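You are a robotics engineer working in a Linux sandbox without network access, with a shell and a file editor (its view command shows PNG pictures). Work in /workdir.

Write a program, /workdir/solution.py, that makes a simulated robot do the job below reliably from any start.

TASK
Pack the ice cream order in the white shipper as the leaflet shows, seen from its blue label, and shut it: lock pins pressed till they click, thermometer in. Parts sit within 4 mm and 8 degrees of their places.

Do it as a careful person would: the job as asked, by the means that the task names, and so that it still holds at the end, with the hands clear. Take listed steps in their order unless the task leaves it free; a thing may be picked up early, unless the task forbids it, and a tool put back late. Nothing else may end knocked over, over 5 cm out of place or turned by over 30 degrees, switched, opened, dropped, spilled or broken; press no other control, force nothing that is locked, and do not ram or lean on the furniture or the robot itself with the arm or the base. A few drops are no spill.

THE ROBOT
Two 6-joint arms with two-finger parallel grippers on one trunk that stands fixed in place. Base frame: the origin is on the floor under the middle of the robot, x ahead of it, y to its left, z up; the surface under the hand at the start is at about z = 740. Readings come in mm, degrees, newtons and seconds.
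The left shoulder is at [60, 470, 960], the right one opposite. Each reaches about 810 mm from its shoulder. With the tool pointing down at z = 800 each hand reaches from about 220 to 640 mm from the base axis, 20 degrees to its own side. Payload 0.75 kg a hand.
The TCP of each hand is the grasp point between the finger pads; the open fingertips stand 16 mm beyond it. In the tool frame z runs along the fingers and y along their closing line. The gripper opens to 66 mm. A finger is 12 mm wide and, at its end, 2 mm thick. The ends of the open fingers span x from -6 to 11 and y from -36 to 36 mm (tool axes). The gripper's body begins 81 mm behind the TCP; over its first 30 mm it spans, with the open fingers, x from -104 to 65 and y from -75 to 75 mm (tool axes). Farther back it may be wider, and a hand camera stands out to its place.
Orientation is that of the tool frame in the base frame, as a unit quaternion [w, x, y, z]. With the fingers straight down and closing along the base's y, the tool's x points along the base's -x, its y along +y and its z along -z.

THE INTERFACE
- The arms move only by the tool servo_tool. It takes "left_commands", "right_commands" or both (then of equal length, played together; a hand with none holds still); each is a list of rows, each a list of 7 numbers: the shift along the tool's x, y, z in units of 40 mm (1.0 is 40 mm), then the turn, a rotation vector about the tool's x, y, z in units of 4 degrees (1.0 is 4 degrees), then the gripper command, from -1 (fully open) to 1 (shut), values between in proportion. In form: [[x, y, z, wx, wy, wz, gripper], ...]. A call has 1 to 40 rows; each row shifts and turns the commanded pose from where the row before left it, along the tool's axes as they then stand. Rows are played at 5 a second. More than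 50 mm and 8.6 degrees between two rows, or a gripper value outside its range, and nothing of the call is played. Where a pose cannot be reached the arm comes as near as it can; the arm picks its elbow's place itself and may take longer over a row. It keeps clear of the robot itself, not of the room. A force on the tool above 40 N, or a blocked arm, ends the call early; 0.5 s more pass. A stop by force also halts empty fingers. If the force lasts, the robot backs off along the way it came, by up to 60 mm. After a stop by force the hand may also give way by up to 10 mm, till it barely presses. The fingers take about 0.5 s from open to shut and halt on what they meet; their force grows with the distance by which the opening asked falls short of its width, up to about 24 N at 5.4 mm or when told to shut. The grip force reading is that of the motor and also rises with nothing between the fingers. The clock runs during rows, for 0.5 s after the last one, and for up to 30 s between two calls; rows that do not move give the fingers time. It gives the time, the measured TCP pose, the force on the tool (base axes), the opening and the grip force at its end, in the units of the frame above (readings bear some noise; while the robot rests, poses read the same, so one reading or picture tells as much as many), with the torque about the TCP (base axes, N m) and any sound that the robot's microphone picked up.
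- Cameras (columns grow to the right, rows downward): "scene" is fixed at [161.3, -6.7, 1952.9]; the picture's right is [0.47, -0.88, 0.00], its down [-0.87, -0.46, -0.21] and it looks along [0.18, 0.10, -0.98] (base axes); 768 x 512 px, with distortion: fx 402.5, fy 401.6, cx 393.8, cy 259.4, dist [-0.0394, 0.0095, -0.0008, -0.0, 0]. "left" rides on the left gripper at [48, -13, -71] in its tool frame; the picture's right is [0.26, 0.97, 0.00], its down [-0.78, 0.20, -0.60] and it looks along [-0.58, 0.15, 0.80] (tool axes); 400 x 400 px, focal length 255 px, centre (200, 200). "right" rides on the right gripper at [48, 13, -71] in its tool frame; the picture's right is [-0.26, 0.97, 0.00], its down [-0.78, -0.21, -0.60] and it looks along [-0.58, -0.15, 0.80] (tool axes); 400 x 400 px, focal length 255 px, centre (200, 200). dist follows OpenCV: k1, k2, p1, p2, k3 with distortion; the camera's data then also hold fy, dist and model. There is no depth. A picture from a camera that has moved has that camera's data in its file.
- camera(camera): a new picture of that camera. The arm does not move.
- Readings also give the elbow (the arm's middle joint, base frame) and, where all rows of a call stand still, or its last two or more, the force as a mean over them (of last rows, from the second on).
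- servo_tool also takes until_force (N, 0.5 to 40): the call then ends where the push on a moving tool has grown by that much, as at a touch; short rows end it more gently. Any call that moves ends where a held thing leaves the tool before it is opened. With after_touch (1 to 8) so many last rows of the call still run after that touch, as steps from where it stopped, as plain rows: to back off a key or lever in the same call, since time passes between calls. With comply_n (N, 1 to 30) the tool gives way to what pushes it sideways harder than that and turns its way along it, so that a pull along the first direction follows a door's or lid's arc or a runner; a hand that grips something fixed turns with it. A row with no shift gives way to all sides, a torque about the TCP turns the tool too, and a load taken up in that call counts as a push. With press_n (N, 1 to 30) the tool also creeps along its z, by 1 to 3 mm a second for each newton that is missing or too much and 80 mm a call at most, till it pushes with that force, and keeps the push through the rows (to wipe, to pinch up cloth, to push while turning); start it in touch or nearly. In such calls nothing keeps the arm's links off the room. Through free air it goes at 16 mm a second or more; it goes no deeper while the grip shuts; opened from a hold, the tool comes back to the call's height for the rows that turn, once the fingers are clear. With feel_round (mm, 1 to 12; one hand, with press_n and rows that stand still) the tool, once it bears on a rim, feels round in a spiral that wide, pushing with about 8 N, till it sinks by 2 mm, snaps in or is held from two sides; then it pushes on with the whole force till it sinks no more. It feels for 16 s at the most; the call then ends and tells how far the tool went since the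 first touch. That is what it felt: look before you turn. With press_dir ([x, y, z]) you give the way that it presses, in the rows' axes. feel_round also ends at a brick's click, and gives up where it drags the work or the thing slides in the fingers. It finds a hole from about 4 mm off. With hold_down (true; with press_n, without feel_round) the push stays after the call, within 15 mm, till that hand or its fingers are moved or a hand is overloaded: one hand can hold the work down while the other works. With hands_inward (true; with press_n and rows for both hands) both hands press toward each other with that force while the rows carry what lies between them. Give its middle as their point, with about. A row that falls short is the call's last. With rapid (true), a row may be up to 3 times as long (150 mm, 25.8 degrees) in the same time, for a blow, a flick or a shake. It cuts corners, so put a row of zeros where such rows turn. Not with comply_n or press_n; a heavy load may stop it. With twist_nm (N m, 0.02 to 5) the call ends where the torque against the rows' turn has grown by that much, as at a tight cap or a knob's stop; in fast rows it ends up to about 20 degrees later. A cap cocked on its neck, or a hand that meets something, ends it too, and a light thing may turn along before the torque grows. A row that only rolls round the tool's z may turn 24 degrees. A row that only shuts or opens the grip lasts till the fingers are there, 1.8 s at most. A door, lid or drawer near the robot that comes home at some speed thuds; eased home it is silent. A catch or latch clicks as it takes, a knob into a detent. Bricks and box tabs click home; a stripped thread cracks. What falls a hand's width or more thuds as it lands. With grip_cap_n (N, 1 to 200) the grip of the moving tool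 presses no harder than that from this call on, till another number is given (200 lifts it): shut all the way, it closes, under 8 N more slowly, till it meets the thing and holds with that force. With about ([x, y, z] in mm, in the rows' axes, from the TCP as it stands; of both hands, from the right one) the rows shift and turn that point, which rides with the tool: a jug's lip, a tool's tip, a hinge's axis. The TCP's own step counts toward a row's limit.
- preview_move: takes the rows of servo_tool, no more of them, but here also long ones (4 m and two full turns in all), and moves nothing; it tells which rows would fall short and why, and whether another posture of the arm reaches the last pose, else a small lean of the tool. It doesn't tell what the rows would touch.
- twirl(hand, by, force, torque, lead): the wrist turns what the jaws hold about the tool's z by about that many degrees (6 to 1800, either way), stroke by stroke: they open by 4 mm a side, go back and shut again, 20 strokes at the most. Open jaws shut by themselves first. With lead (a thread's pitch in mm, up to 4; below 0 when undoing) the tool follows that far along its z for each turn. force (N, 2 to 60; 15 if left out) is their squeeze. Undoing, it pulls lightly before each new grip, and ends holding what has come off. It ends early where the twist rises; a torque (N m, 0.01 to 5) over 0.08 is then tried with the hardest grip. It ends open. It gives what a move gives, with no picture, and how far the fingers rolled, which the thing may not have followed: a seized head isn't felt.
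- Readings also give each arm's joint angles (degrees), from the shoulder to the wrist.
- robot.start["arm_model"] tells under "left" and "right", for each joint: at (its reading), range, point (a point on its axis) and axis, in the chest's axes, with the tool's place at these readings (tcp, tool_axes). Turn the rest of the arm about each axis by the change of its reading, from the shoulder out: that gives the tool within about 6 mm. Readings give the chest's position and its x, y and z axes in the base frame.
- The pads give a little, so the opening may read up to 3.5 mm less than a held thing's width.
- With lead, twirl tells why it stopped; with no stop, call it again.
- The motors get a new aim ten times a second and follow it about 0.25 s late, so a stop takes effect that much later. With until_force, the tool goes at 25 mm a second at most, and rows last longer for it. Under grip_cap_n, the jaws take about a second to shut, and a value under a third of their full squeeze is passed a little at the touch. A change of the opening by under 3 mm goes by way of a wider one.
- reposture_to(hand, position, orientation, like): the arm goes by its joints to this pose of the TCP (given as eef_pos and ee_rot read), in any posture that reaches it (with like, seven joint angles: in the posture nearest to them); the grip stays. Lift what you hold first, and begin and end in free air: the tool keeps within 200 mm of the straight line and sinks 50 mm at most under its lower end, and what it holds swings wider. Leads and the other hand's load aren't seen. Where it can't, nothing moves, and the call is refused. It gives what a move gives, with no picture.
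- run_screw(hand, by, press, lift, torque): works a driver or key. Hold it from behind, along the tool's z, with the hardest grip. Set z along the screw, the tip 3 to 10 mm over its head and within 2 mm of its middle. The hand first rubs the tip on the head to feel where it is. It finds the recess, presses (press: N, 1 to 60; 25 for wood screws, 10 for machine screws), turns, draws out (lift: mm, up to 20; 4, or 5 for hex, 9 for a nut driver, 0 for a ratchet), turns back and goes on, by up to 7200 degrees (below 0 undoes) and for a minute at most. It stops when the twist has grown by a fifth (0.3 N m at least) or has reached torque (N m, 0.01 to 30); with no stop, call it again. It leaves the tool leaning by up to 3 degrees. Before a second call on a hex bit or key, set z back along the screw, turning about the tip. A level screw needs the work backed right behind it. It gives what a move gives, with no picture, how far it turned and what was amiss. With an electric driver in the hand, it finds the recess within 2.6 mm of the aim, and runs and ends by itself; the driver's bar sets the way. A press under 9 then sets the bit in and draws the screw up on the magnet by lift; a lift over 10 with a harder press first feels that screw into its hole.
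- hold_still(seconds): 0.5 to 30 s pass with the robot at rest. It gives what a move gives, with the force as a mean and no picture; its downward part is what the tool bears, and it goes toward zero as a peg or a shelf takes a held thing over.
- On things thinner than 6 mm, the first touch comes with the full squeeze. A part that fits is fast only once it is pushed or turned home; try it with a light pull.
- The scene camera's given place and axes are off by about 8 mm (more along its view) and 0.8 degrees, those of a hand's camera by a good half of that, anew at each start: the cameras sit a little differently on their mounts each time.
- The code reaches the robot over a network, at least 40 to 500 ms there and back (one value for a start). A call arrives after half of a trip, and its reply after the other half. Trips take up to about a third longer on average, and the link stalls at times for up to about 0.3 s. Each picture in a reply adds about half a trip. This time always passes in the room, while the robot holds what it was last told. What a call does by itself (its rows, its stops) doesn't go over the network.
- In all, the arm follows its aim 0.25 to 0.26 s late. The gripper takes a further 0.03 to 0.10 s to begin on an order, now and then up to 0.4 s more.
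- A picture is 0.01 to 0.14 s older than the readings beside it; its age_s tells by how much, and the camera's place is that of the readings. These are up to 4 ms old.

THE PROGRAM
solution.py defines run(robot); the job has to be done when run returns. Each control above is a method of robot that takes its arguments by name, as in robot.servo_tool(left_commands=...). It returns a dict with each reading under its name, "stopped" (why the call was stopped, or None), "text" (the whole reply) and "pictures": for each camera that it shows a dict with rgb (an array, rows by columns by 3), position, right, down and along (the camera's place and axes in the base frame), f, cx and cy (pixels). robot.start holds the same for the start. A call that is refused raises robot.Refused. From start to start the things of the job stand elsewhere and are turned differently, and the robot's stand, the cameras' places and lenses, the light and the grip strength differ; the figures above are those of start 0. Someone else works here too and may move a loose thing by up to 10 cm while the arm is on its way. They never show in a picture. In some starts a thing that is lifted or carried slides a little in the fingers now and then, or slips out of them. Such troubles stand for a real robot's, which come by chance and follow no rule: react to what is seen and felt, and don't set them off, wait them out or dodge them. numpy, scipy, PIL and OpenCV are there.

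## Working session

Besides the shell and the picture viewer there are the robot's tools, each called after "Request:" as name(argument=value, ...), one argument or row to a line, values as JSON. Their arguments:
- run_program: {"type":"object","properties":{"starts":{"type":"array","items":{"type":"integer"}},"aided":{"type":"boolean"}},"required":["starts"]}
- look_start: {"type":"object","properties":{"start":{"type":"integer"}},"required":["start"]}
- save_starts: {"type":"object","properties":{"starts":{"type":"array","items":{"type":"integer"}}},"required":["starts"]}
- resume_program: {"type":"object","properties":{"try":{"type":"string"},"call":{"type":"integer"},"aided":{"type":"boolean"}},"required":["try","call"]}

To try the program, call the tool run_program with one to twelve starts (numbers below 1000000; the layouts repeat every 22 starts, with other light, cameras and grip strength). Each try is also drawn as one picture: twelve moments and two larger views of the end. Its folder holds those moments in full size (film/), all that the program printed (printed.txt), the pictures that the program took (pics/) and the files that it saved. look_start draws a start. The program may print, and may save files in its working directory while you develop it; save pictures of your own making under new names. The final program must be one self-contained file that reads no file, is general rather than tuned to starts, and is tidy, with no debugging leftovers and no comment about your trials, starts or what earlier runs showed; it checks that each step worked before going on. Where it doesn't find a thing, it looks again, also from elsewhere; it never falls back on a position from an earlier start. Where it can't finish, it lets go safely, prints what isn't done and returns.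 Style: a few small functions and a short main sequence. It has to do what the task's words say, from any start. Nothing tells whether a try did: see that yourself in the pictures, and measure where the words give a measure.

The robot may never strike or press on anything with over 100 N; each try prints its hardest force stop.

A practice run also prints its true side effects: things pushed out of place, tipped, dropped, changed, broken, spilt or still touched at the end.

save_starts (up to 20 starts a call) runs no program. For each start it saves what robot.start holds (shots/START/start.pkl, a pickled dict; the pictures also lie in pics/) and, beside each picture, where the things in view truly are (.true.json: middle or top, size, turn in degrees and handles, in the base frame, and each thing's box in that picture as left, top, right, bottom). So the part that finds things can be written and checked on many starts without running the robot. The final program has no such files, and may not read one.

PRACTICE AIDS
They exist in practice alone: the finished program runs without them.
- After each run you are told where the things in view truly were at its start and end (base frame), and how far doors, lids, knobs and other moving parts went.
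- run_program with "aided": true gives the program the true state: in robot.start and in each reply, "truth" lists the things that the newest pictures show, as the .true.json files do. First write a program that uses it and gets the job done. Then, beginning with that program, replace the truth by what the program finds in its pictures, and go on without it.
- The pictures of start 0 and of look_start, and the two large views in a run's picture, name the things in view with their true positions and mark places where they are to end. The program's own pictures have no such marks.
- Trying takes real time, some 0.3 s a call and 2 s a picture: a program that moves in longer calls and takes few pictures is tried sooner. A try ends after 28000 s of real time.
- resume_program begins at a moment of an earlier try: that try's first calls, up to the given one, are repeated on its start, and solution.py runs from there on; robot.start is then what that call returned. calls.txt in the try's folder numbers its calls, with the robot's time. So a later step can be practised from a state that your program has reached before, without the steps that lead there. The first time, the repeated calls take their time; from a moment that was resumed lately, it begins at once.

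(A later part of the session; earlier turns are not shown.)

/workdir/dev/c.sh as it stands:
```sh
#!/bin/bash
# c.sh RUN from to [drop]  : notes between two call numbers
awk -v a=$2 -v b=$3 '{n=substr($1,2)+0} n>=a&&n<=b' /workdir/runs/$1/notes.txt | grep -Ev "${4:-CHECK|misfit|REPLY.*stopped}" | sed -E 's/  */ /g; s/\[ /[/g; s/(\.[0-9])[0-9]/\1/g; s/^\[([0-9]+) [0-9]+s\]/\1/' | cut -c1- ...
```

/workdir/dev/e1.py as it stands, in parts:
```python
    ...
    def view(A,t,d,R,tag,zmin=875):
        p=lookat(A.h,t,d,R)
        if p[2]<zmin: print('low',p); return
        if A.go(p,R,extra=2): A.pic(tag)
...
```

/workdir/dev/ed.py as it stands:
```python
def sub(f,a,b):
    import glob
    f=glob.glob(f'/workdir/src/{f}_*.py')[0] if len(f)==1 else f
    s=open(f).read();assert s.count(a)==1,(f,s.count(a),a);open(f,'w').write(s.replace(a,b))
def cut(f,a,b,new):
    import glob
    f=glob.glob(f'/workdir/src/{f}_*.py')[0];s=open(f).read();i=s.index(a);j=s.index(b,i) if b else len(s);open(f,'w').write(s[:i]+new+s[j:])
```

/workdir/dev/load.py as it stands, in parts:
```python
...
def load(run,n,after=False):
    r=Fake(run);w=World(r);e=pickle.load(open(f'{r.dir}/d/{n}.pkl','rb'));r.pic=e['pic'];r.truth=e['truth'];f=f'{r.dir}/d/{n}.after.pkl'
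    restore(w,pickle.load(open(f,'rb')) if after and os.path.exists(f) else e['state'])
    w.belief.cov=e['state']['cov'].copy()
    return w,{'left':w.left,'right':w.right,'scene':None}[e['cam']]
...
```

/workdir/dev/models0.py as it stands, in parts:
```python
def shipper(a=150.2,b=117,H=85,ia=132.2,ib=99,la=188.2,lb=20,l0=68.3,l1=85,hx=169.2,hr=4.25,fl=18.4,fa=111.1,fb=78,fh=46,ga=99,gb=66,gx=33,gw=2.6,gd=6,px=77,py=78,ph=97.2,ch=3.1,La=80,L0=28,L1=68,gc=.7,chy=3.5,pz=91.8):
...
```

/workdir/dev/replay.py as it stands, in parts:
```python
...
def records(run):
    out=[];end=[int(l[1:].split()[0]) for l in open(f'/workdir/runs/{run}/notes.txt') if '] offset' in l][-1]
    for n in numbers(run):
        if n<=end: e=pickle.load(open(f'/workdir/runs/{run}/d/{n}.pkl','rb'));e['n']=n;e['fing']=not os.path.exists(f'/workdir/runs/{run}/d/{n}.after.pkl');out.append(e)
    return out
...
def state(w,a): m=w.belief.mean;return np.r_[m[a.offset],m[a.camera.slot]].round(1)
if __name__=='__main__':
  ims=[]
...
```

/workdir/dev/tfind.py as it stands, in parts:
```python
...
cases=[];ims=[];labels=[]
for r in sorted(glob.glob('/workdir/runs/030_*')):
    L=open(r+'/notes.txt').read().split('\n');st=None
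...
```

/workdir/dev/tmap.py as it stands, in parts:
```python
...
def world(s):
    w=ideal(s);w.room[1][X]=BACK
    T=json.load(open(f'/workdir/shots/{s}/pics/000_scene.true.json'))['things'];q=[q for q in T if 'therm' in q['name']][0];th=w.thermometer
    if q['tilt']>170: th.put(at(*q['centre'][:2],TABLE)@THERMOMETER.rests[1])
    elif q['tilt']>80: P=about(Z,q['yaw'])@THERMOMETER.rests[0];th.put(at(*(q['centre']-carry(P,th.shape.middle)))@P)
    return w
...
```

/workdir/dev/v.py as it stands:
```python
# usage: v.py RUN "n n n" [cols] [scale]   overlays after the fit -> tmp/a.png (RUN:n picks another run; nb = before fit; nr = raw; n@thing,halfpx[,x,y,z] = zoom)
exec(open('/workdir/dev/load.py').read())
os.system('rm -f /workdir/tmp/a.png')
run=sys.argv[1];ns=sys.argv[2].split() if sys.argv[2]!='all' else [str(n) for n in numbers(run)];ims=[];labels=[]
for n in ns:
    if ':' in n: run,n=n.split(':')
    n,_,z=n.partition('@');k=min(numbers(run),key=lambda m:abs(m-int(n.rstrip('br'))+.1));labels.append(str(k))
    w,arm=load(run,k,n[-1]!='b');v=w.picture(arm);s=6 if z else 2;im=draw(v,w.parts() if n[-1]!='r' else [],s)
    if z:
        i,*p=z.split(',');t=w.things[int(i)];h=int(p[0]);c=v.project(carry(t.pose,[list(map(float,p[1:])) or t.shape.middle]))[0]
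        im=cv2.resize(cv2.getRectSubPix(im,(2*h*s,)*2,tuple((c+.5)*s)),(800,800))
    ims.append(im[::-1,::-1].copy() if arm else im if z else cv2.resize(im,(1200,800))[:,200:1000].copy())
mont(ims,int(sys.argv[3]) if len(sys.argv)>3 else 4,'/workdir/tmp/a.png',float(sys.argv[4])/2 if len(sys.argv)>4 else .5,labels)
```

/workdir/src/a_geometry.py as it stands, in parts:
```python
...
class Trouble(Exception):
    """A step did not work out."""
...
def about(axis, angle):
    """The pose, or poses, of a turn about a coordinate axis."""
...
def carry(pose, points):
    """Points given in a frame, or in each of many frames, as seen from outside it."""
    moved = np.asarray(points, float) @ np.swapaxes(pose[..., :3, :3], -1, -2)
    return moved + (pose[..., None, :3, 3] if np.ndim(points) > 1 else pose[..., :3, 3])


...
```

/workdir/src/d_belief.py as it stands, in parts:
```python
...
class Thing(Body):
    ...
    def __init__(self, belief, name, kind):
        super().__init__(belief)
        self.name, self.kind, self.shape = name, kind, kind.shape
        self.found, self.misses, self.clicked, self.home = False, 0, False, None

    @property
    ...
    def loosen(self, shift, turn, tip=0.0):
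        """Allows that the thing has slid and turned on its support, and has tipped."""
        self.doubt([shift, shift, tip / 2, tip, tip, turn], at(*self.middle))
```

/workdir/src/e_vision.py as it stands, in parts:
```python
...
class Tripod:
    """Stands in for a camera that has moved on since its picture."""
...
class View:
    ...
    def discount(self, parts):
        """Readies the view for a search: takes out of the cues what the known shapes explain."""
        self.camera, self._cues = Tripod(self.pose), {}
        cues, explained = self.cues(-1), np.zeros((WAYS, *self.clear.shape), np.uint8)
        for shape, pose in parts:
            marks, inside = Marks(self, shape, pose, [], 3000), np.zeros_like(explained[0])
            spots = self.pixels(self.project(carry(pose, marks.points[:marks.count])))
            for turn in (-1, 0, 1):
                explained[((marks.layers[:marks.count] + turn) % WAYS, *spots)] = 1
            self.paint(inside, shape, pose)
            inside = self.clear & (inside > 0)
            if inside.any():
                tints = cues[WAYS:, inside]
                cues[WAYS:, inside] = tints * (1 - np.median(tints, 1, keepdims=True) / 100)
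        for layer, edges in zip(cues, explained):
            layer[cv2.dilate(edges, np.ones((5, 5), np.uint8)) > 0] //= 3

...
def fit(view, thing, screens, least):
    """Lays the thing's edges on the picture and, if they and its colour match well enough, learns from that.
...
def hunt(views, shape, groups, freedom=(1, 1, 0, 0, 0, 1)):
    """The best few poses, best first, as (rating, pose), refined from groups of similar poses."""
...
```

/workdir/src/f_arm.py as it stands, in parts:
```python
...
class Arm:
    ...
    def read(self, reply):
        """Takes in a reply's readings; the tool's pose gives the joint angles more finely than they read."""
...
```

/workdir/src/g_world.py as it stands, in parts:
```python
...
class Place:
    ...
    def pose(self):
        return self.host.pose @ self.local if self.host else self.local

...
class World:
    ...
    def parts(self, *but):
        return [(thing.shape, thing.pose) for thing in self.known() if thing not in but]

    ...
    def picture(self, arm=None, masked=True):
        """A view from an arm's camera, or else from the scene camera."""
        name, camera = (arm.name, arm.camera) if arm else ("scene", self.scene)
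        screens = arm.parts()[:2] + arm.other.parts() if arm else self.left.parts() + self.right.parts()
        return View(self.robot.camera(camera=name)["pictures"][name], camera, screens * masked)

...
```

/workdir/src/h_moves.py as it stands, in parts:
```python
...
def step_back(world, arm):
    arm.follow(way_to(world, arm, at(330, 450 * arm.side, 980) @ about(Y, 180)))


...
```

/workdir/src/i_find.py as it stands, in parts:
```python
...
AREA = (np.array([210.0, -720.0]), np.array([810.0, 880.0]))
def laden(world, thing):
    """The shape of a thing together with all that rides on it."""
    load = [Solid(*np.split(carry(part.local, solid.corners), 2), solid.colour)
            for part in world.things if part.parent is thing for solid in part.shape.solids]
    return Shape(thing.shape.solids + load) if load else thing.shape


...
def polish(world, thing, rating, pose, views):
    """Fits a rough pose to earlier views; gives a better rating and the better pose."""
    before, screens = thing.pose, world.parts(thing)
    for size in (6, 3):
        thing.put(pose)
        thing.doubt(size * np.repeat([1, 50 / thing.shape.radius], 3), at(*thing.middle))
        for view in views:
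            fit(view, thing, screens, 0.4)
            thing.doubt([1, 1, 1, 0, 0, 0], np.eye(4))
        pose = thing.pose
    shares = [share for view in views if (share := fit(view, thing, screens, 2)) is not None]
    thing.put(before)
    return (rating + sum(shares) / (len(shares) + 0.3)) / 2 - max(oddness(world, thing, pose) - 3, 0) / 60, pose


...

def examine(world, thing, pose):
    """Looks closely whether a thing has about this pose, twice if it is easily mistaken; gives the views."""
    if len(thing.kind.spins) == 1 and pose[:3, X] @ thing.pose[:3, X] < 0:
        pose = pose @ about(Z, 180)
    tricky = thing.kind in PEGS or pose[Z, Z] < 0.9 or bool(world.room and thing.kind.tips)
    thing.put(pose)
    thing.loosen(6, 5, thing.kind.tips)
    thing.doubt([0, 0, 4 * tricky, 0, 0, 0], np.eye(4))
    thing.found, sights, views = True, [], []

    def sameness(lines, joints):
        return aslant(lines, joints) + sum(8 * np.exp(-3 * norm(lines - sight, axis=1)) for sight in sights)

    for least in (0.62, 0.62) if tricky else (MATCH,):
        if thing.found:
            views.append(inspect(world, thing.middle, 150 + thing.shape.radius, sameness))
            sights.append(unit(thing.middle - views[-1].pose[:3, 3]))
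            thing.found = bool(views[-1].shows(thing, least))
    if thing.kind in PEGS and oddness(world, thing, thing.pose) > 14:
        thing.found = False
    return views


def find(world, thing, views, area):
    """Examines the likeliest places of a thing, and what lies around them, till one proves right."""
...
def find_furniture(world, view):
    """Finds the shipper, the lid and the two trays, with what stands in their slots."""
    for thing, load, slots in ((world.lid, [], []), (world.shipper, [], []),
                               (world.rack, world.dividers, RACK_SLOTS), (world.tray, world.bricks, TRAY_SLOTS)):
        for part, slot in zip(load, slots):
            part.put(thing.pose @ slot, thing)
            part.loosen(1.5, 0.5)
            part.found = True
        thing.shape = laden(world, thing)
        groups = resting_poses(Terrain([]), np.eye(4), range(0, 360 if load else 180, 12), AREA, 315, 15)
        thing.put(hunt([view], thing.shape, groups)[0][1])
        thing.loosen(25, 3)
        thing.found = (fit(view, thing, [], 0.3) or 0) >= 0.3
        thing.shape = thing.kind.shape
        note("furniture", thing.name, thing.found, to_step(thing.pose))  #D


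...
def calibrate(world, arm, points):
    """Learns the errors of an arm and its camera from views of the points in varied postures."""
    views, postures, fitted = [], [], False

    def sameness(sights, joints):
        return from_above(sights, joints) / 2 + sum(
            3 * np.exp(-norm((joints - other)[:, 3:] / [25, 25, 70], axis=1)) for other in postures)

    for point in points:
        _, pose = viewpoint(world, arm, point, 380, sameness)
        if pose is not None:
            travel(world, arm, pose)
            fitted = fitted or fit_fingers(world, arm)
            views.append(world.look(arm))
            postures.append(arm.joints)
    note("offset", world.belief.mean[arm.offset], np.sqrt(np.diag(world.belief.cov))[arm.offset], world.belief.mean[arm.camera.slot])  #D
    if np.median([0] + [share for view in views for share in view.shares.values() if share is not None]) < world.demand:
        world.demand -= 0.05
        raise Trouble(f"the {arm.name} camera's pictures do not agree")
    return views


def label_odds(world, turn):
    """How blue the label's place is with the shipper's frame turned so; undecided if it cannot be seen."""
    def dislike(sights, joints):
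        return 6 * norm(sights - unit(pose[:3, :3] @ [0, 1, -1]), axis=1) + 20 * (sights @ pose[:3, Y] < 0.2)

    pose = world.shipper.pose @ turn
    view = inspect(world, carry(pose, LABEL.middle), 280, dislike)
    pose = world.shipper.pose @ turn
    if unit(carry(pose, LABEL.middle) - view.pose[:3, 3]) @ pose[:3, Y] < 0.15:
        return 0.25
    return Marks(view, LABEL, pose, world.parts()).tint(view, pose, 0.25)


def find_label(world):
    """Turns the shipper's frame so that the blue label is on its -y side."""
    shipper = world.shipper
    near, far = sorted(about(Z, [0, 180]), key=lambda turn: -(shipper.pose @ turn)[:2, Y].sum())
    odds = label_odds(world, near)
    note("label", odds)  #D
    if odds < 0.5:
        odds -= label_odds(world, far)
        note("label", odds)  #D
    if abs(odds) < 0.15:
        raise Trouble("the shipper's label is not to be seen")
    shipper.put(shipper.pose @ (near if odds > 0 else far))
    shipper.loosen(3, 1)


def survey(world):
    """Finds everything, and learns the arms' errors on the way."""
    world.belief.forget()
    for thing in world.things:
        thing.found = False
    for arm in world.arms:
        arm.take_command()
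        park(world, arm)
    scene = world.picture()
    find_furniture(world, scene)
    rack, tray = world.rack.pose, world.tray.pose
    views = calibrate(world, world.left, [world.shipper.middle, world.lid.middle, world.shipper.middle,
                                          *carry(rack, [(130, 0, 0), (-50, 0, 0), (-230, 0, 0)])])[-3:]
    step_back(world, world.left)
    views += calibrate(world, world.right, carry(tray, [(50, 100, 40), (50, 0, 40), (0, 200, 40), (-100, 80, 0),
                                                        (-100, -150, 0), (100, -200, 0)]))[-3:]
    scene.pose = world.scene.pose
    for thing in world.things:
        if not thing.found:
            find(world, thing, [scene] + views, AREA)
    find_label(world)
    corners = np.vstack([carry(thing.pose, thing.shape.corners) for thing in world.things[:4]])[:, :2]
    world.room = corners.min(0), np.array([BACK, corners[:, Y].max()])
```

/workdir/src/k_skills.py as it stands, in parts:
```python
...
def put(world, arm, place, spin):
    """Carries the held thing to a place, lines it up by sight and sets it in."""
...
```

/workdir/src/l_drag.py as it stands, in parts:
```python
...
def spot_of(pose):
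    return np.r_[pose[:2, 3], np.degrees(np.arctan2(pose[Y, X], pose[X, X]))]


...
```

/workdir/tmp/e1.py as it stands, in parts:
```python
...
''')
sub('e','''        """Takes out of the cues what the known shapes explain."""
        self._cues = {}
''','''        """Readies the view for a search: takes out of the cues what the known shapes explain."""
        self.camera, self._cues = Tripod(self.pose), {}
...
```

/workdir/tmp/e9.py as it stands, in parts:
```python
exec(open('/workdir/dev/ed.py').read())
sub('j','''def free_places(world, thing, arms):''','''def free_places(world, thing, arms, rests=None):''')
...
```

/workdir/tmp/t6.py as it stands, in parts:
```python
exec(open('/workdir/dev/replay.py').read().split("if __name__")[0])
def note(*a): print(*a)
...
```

View /workdir/tmp/a.png

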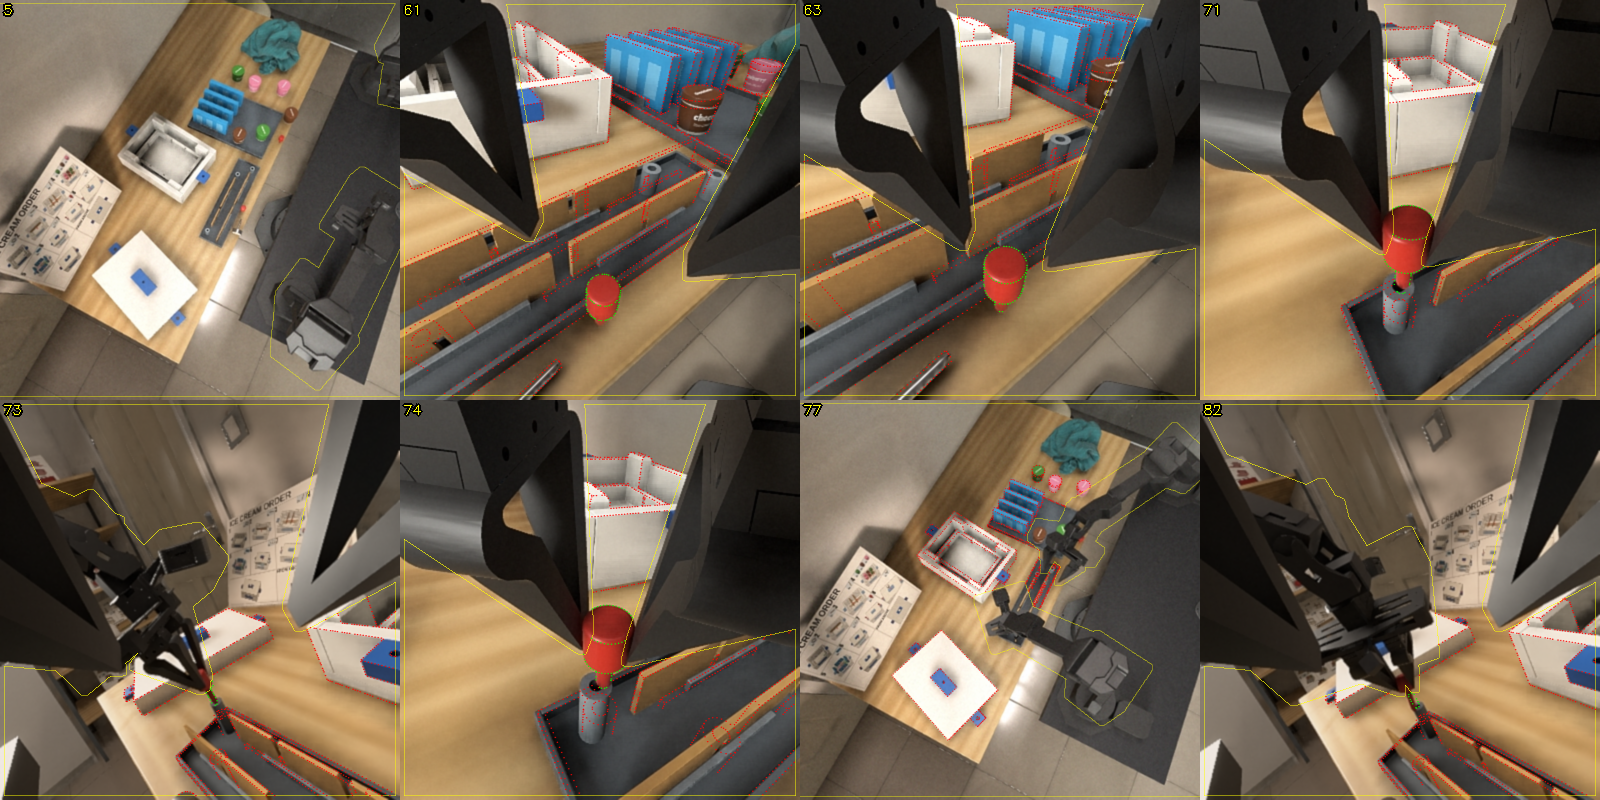

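```bash
cd /workdir; cat > tmp/t11.py <<'E'
exec(open('/workdir/dev/replay.py').read().split("if __name__")[0])
runs=[os.path.basename(r) for r in sorted(glob.glob('/workdir/runs/033_*')+glob.glob('/workdir/runs/029_*')+glob.glob('/workdir/runs/030_*'))][int(sys.argv[1])::2]
for run in runs:
    R=records(run);w,_=load(run,R[0]['n']);sv=w.picture()
    hv=[]
    for e in [e for e in R if e['cam']=='left' and not e['fing']][-3:]:
        w,a=load(run,e['n'],True);hv.append(w.picture(a))
    sv.pose=w.scene.pose;t=w.rack;P=t.pose if spot_of(t.pose)[2]<0 else t.pose@about(Z,180);out=[]
    for views in ([sv],hv):
        sh=laden(w,t);out.append([hunt(views,sh,[(P@about(Z,y))[None]]*3)[0][0] for y in (0,180)])
    sv.camera=Tripod(sv.pose);t.shape=sh;s=[]
    for y in (0,180): t.put(P@about(Z,y));t.loosen(10,2);s.append(fit(sv,t,[],2))
    print(run,*np.round(out,2),np.round(s,2),flush=True)
E
(python tmp/t11.py 0 > tmp/o1.txt 2>&1 & python tmp/t11.py 1 > tmp/o2.txt 2>&1; wait); sort tmp/o1.txt tmp/o2.txt | head -30
```

```text
029_start51 [0.35 0.32] [0.43 0.39] [0.82 0.63]
029_start52 [0.45 0.4 ] [0.57 0.44] [0.83 0.54]
029_start53 [0.35 0.32] [0.47 0.44] [0.75 0.59]
029_start54 [0.31 0.31] [0.54 0.46] [0.8  0.62]
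029_start57 [0.42 0.38] [0.5  0.48] [0.84 0.57]
029_start58 [0.45 0.38] [0.72 0.56] [0.82 0.69]
029_start65 [0.41 0.34] [0.57 0.45] [0.82 0.68]
029_start67 [0.41 0.35] [0.52 0.4 ] [0.73 0.72]
029_start71 [0.35 0.35] [0.64 0.48] [0.79 0.71]
030_start79 [0.38 0.36] [0.58 0.51] [0.84 0.72]
030_start82 [0.35 0.33] [0.47 0.41] [0.78 0.67]
030_start85 [0.39 0.32] [0.58 0.48] [0.8  0.63]
030_start88 [0.4  0.34] [0.59 0.52] [0.76 0.73]
030_start89 [0.43 0.37] [0.58 0.53] [0.83 0.66]
030_start92 [0.38 0.32] [0.47 0.36] [0.76 0.61]
030_start94 [0.46 0.41] [0.51 0.42] [0.73 0.62]
030_start95 [0.34 0.3 ] [0.49 0.44] [0.72 0.71]
030_start99 [0.4  0.34] [0.56 0.46] [0.83 0.64]
033_start100 [0.43 0.37] [0.62 0.47] [0.71 0.64]
033_start103 [0.35 0.34] [0.52 0.43] [0.84 0.67]
033_start105 [0.46 0.36] [0.56 0.55] [0.81 0.59]
033_start106 [0.4  0.32] [0.65 0.49] [0.78 0.52]
033_start107 [0.41 0.34] [0.45 0.42] [0.85 0.61]
033_start108 [0.37 0.33] [0.44 0.38] [0.77 0.75]
033_start113 [0.34 0.31] [0.52 0.51] [0.66 0.71]
033_start114 [0.47 0.44] [0.59 0.52] [0.84 0.68]
033_start121 [0.45 0.39] [0.46 0.41] [0.84 0.62]
```

```bash
cd /workdir; cat > tmp/e10.py <<'E'
exec(open('/workdir/dev/ed.py').read())
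sub('i','''    before, screens = thing.pose, world.parts(thing)
''','''    belief, screens = world.belief, world.parts(thing)
    before = belief.mean.copy(), belief.cov.copy(), thing.base, thing.parent
''')
sub('i','''    thing.put(before)
''','''    belief.mean, belief.cov, thing.base, thing.parent = before
''')
sub('i','''        thing.put(hunt([view], thing.shape, groups)[0][1])
''','''        thing.put(headed(hunt([view], thing.shape, groups)[0][1], thing.heading))
''')
sub('i','''    if len(thing.kind.spins) == 1 and pose[:3, X] @ thing.pose[:3, X] < 0:
        pose = pose @ about(Z, 180)
''','''    if len(thing.kind.spins) == 1:
        pose = headed(pose, thing.pose[:3, X])
''')
sub('i','''def examine(''','''def headed(pose, heading):
    """The pose, turned about if its x runs against the heading."""
    return pose @ about(Z, 180) if pose[:3, X] @ heading < 0 else pose


def examine(''')
sub('i','''def label_odds(''','''def check_rack(world, views):
    """Makes sure, by close views, that the rack's two ends have not been mistaken for each other."""
    rack = world.rack
    same, turned = (polish(world, rack, 0, pose, views)[0] for pose in rack.pose @ about(Z, [0, 180]))
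    note("rack", same, turned)  #D
    if turned > same:
        rack.heading = -rack.pose[:3, X]
        raise Trouble("the divider rack stands the other way round")


def label_odds(''')
sub('i','''    step_back(world, world.left)
''','''    check_rack(world, views)
    step_back(world, world.left)
''')
sub('d','''        self.found, self.misses, self.clicked, self.home = False, 0, False, None
''','''        self.found, self.misses, self.clicked, self.home, self.heading = False, 0, False, None, np.zeros(3)
''')
sub('e','''        """Readies the view for a search: takes out of the cues what the known shapes explain."""
        self.camera, self._cues = Tripod(self.pose), {}
''','''        """Takes out of the cues what the known shapes explain."""
        self._cues = {}
''')
sub('i','''    for size in (6, 3):
''','''    for view in views:
        view.camera = Tripod(view.pose)
    for size in (6, 3):
''')
E
python tmp/e10.py; cat > tmp/t11.py <<'E'
exec(open('/workdir/dev/replay.py').read().split("if __name__")[0])
import re
def note(*a): print(*np.round(a[1:],2),end=' ')
runs=[os.path.basename(r) for r in sorted(glob.glob('/workdir/runs/033_*')+glob.glob('/workdir/runs/029_*')+glob.glob('/workdir/runs/030_*'))][int(sys.argv[1])::2]
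for run in runs:
    R=records(run);hv=[];print(run,end=' ')
    for e in [e for e in R if e['cam']=='left' and not e['fing']][-3:]:
        w,a=load(run,e['n'],True);hv.append(w.picture(a))
    try: check_rack(w,hv)
    except Trouble: print('FLIP',end=' ')
    best={}
    for l in open(f'/workdir/runs/{run}/notes.txt'):
        if 'candidates' in l: break
        for k,s in re.findall(r'[a-z](\d+):(\d+)',l): best[int(k)]=max(best.get(int(k),0),int(s))
    print([best.get(k) for k in range(11)],flush=True)
E
(python tmp/t11.py 0 > tmp/o1.txt 2>&1 & python tmp/t11.py 1 > tmp/o2.txt 2>&1; wait); sort tmp/o1.txt tmp/o2.txt | head -30
```

```text
029_start51 0.42 0.27 [95, 100, 94, 80, 99, 100, 97, 97, 96, 100, 96]
029_start52 0.42 0.27 [97, 100, 100, 98, 100, 100, 100, 97, 97, 97, 98]
029_start53 0.36 0.21 [97, 97, 97, 98, 99, 98, 100, 100, 97, 98, 93]
029_start54 0.39 0.3 [99, 99, 100, 88, 96, 100, 100, 100, 100, 100, 96]
029_start57 0.44 0.3 [96, 100, 100, 100, 100, 100, 100, 100, 93, 98, 97]
029_start58 0.44 0.31 [96, 100, 100, 95, 98, 99, 100, 95, 100, 100, 100]
029_start65 0.41 0.29 [97, 100, 100, 91, 96, 97, 99, 100, 100, 99, 100]
029_start67 0.44 0.29 [94, 100, 99, 99, 100, 91, 100, 100, 100, 100, 95]
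029_start71 0.44 0.26 [97, 100, 99, 94, 100, 99, 100, 100, 100, 100, 100]
030_start79 0.41 0.28 [97, 100, 100, 95, 99, 100, 100, 98, 98, 97, 98]
030_start82 0.44 0.28 [94, 100, 100, 80, 98, 100, 98, 100, 97, 96, 96]
030_start85 0.44 0.25 [99, 100, 100, 88, 99, 98, 95, 98, 100, 100, 97]
030_start88 0.43 0.33 [97, 100, 100, 98, 97, 100, 99, 100, 95, 98, 98]
030_start89 0.41 0.31 [94, 99, 96, 80, 95, 100, 94, 98, 98, 100, 94]
030_start92 0.41 0.33 [90, 97, 96, 93, 100, 100, 96, 98, 99, 100, 100]
030_start94 0.43 0.36 [98, 99, 100, 95, 100, 98, 100, 100, 95, 96, 97]
030_start95 0.35 0.23 [98, 97, 95, 98, 100, 98, 97, 100, 98, 97, 96]
030_start99 0.43 0.22 [95, 99, 100, 98, 97, 97, 98, 99, 100, 100, 100]
033_start100 0.4 0.31 [99, 99, 98, 80, 96, 96, 100, 92, 99, 99, 100]
033_start103 0.42 0.31 [92, 100, 100, 93, 96, 98, 98, 98, 99, 97, 97]
033_start105 0.39 0.2 [92, 100, 98, 89, 100, 100, 100, 100, 100, 97, 94]
033_start106 0.43 0.35 [95, 100, 98, 100, 99, 100, 98, 100, 100, 98, 100]
033_start107 0.42 0.27 [95, 99, 100, 74, 100, 100, 99, 97, 100, 99, 96]
033_start108 0.3 0.37 FLIP [95, 99, 98, 97, 96, 65, 97, 97, 94, 100, 100]
033_start113 0.28 0.4 FLIP [100, 99, 96, 88, 98, 64, 96, 99, 100, 100, 99]
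033_start114 0.44 0.31 [91, 100, 97, 90, 97, 100, 95, 96, 100, 96, 96]
033_start121 0.4 0.25 [94, 100, 98, 97, 98, 100, 100, 95, 93, 96, 100]
```

```bash
cd /workdir; cat > tmp/e11.py <<'E'
exec(open('/workdir/dev/ed.py').read())
sub('i','''    if np.median([0] + [share for view in views for share in view.shares.values() if share is not None]) < world.demand:
        world.demand -= 0.05
        raise Trouble(f"the {arm.name} camera's pictures do not agree")
''','')
sub('i','''def label_odds(''','''def check_views(world, *series):
    """Makes sure that each series of views matches well on the whole, and each large part in some view."""
    views = sum(series, [])
    typical = [np.median([0] + [share for view in own for share in view.shares.values() if share]) for own in series]
    best = [max((view.shares.get(thing) or 0 for view in views), default=0)
            for thing in (world.shipper, world.lid, *world.dividers, *world.bricks)]
    if min(typical + best) < world.demand:
        world.demand -= 0.06
        raise Trouble("the first pictures do not agree")


def label_odds(''')
cut('i','''    rack, tray = world.rack.pose, world.tray.pose''','''    find_label(world)''','''    shipper, rack, tray = world.shipper.middle, world.rack.pose, world.tray.pose
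    left = calibrate(world, world.left, [shipper, world.lid.middle, shipper,
                                         *carry(rack, [(130, 0, 0), (-50, 0, 0), (-230, 0, 0)])])
    check_rack(world, left[-3:])
    step_back(world, world.left)
    right = calibrate(world, world.right, carry(tray, [(50, 100, 40), (50, 0, 40), (0, 200, 40), (-100, 80, 0),
                                                       (-100, -150, 0), (100, -200, 0)]))
    check_views(world, left, right)
    scene.pose = world.scene.pose
    for thing in world.things:
        if not thing.found:
            find(world, thing, [scene] + left[-3:] + right[-3:], AREA)
''')
E
python tmp/e11.py; dev/c.sh 033_start107 822 916 | cut -c1-130 | head -100
```

```text
825 look R li1:95 sh0:95 brtr3:100
826 look L brtr3:86 li1:94 dira2:100 sh0:94
826 VERDICT lid [-1. 0.0 0. ] tilt 0
827 look S dira2:87 brtr3:72 li1:91 sh0:91 th19:90 lopi17:94 lopi18:74
827 plan lock pin left 1.8 start 0.6 2
829 look L dira2:96 brtr3:75 sh0:99 li1:99 lopi18:95 th19:93 lopi17:96
831 look L dira2:98 brtr3:62 sh0:92 lopi18:96 th19:100
832 at grasp [-0.9 -0.1 -0.9 0.0 0.1 0. ] [33. 14. 133. 13. 24. -40.]
834 gripped 18.2
835 stop seat 0.5 0
838 look R li1:98 sh0:98
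839 look L li1:93 sh0:93 lopi18:97
841 look R li1:98 sh0:98
842 look L li1:100 sh0:100 lopi18:96
843 over [0.0 -0.2 -0.1 -0.0 -0.0 0.0] in hand [-0.1 0.2 1.3 0.2 1.4 -0.0] [7. 35. 71. 12. 71. -82.]
844 lower [-0.2 -0.1 23.5 -0.1 0.0 0.2] [0. 0. 0.]
845 lower [-0.8 0.8 17.8 0.0 0.1 0.0] [0.1 -0.0 0.6]
846 lower [0.2 0.5 14.4 -0.1 -0.1 -0.0] [0.3 -0.5 0.5]
847 lower [0.1 0.6 10.3 0.0 -0.4 0.1] [0.1 -0.7 -0.7]
848 lower [0.9 0.8 8.9 0.1 -0.4 0.1] [-0.0 -0.9 -1.7]
849 lower [1.1 -0.1 6.7 0.0 -0.6 0.2] [-0.6 -1.1 -3. ]
850 lower [1.3 -0.2 4.3 0.0 -0.6 -0.0] [-1.1 -0.8 -3. ]
851 lower [1.3 -0.2 4.1 0.0 -0.6 -0.0] [-1.5 -0.5 -3. ]
856 look R li1:96 sh0:96 lopi18:64
857 look L li1:88 sh0:88 brtr3:73 lopi18:92 dira2:57
859 look L li1:99 lopi18:89 sh0:99
861 look L li1:100 lopi18:87 sh0:100
867 pressed 4 [1.5 0.7 4.3]
868 REPLY servo_tool {'heard': 'snap'}
868 pressed 7 [0.6 0.7 1.5]
869 pressed 10 [0.5 0.7 1.5]
875 look L li1:100 lopi18:93 sh0:100
875 VERDICT lock pin [-0.4 1.7 0.5 ] tilt 0
876 look S dira2:87 brtr3:75 li1:100 sh0:100 th19:79 lopi17:93
876 plan lock pin right 7.8 start 0.3 1
878 look R dira2:81 lopi17:53! sh0:88 th19:89
879 look R dira2:84 lopi17:60 sh0:94 th19:100
881 look R dira2:86 lopi17:56 sh0:100
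885 at grasp [-0.1 -0.7 -0.4 0.0 0.1 -0.0] [48. 53. 74. 62. 53. -109.]
887 gripped 18.2
888 stop seat 4.7 0
891 look L brtr3:85 li1:93 lopi17:100 sh0:93
892 look R li1:98 sh0:98 lopi17:98
894 look L brtr3:70 li1:95 lopi17:93 sh0:95
895 look R li1:96 sh0:96 brtr3:91 lopi17:98
```

```bash
cd /workdir; grep -A40 "^\[895 " runs/033_start107/notes.txt | sed -E 's/  */ /g' | cut -c1-150 | head -22; cat dev/c.sh; python dev/v.py 033_start107 "894@17,40 895@17,70 912@17,40 913@17,70" 4 1
```

```text
[895 1785s] look R li1:96 sh0:96 brtr3:91 lopi17:98
[901 1795s] over [-0.03 -0.32 -1.15 -0.14 0.03 -0.05] in hand [-0.82 -0.03 -0.79 0.3 -0.94 -0.15] [ 41. 58. 41. 13. 33. -17.]
[902 1797s] lower [-0.06 -0.11 22.49 -0.01 0.08 0.29] [0. 0. 0.]
[903 1799s] lower [ 0.44 -0.13 17.31 -0.05 0.09 -0.06] [ 0.06 -0.01 0.68]
[904 1801s] lower [-0.19 1.05 17.33 0.42 0.18 -0.06] [0.05 0.22 0.27]
[905 1803s] lower [-0.04 0.82 15.31 0.42 0.14 -0.03] [-0.41 -0.05 -2.74]
[906 1805s] lower [-0.09 0.69 12.2 0.52 0.23 0.09] [-0.79 -0.21 -3. ]
[907 1806s] lower [-0.34 1.11 8.49 0.29 0.11 -0.02] [-1.1 -0.37 -3. ]
[908 1808s] lower [-0.86 2.47 8.35 0.97 0.31 -0.09] [-1.5 -0.72 -3. ]
[913 1816s] look L brtr3:83 li1:98 lopi17:63 sh0:98
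[914 1816s] look R li1:96 lopi17:40! sh0:96
[915 1816s] look R li1:98 lopi17:81 sh0:98
[915 1816s] CHECKPOINT lock pin
[915 1816s] misfit lock pin 10.36 2.08
[915 1816s] misfit lock pin 10.36 2.08
[915 1816s] MISHAP the lock pin cannot be grasped as it lies
[915 1816s] CHECKPOINT mishap
[916 1816s] look S dira2:87 brtr3:62 sh0:100 li1:100 th19:82
[916 1816s] CHECKPOINT lock pin
[916 1816s] misfit lock pin 10.36 2.08
[916 1816s] misfit lock pin 10.36 2.08
[916 1816s] MISHAP the lock pin cannot be grasped as it lies
#!/bin/bash
# c.sh RUN from to [drop]  : notes between two call numbers
awk -v a=$2 -v b=$3 '{n=substr($1,2)+0} n>=a&&n<=b' /workdir/runs/$1/notes.txt | grep -Ev "${4:-CHECK|misfit|REPLY.*stopped}" | sed -E 's/  */ /g; s/\[ /[/g; s/(\.[0-9])[0-9]/\1/g; s/^\[([0-9]+) [0-9]+s\]/\1/' | cut -c1-170 | head -${5:-45}
```

View /workdir/tmp/a.png

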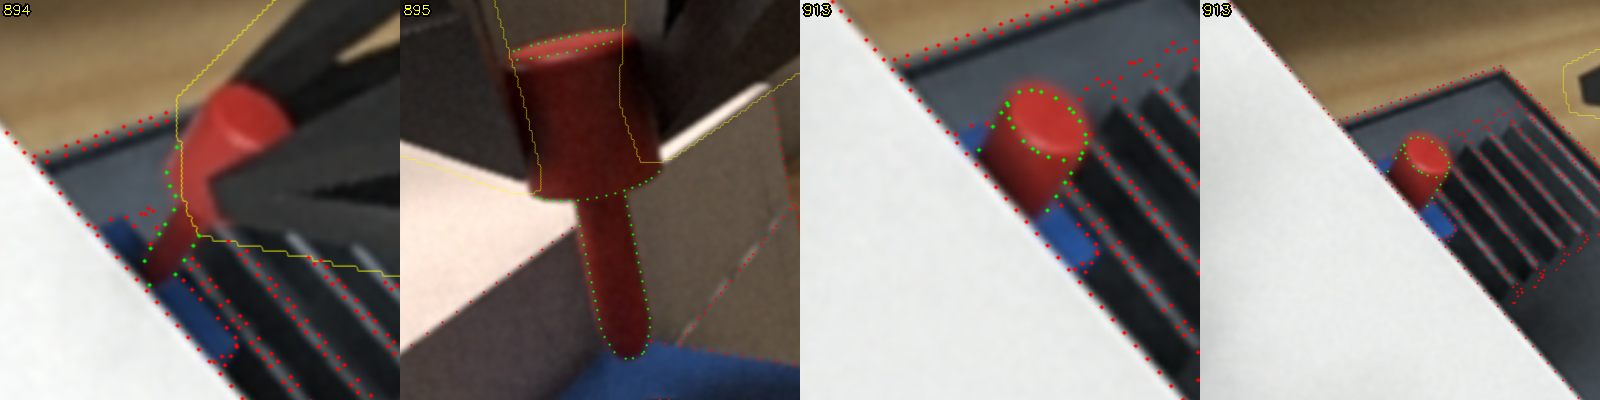

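```bash
cd /workdir; wc -l src/*; grep -n "PRESSES" src/* | head
```

```text
   126 src/a_geometry.py
   219 src/b_shapes.py
    87 src/c_kinds.py
    89 src/d_belief.py
   276 src/e_vision.py
   160 src/f_arm.py
   138 src/g_world.py
   145 src/h_moves.py
   313 src/i_find.py
   132 src/j_plan.py
   257 src/k_skills.py
   129 src/l_drag.py
   116 src/z_main.py
  2187 total
src/c_kinds.py:85:PRESSES = grasps((4, 0, 48.5), 0, 0, (10, 20, 30))
src/k_skills.py:240:        costs = {arm: options(arm, PIN, PRESSES, pin.pose, 28, world.terrain(pin), SLACK)[1] for arm in world.arms}
src/k_skills.py:242:        touch = cheapest_grasp(pin, costs[arm], PRESSES)
```

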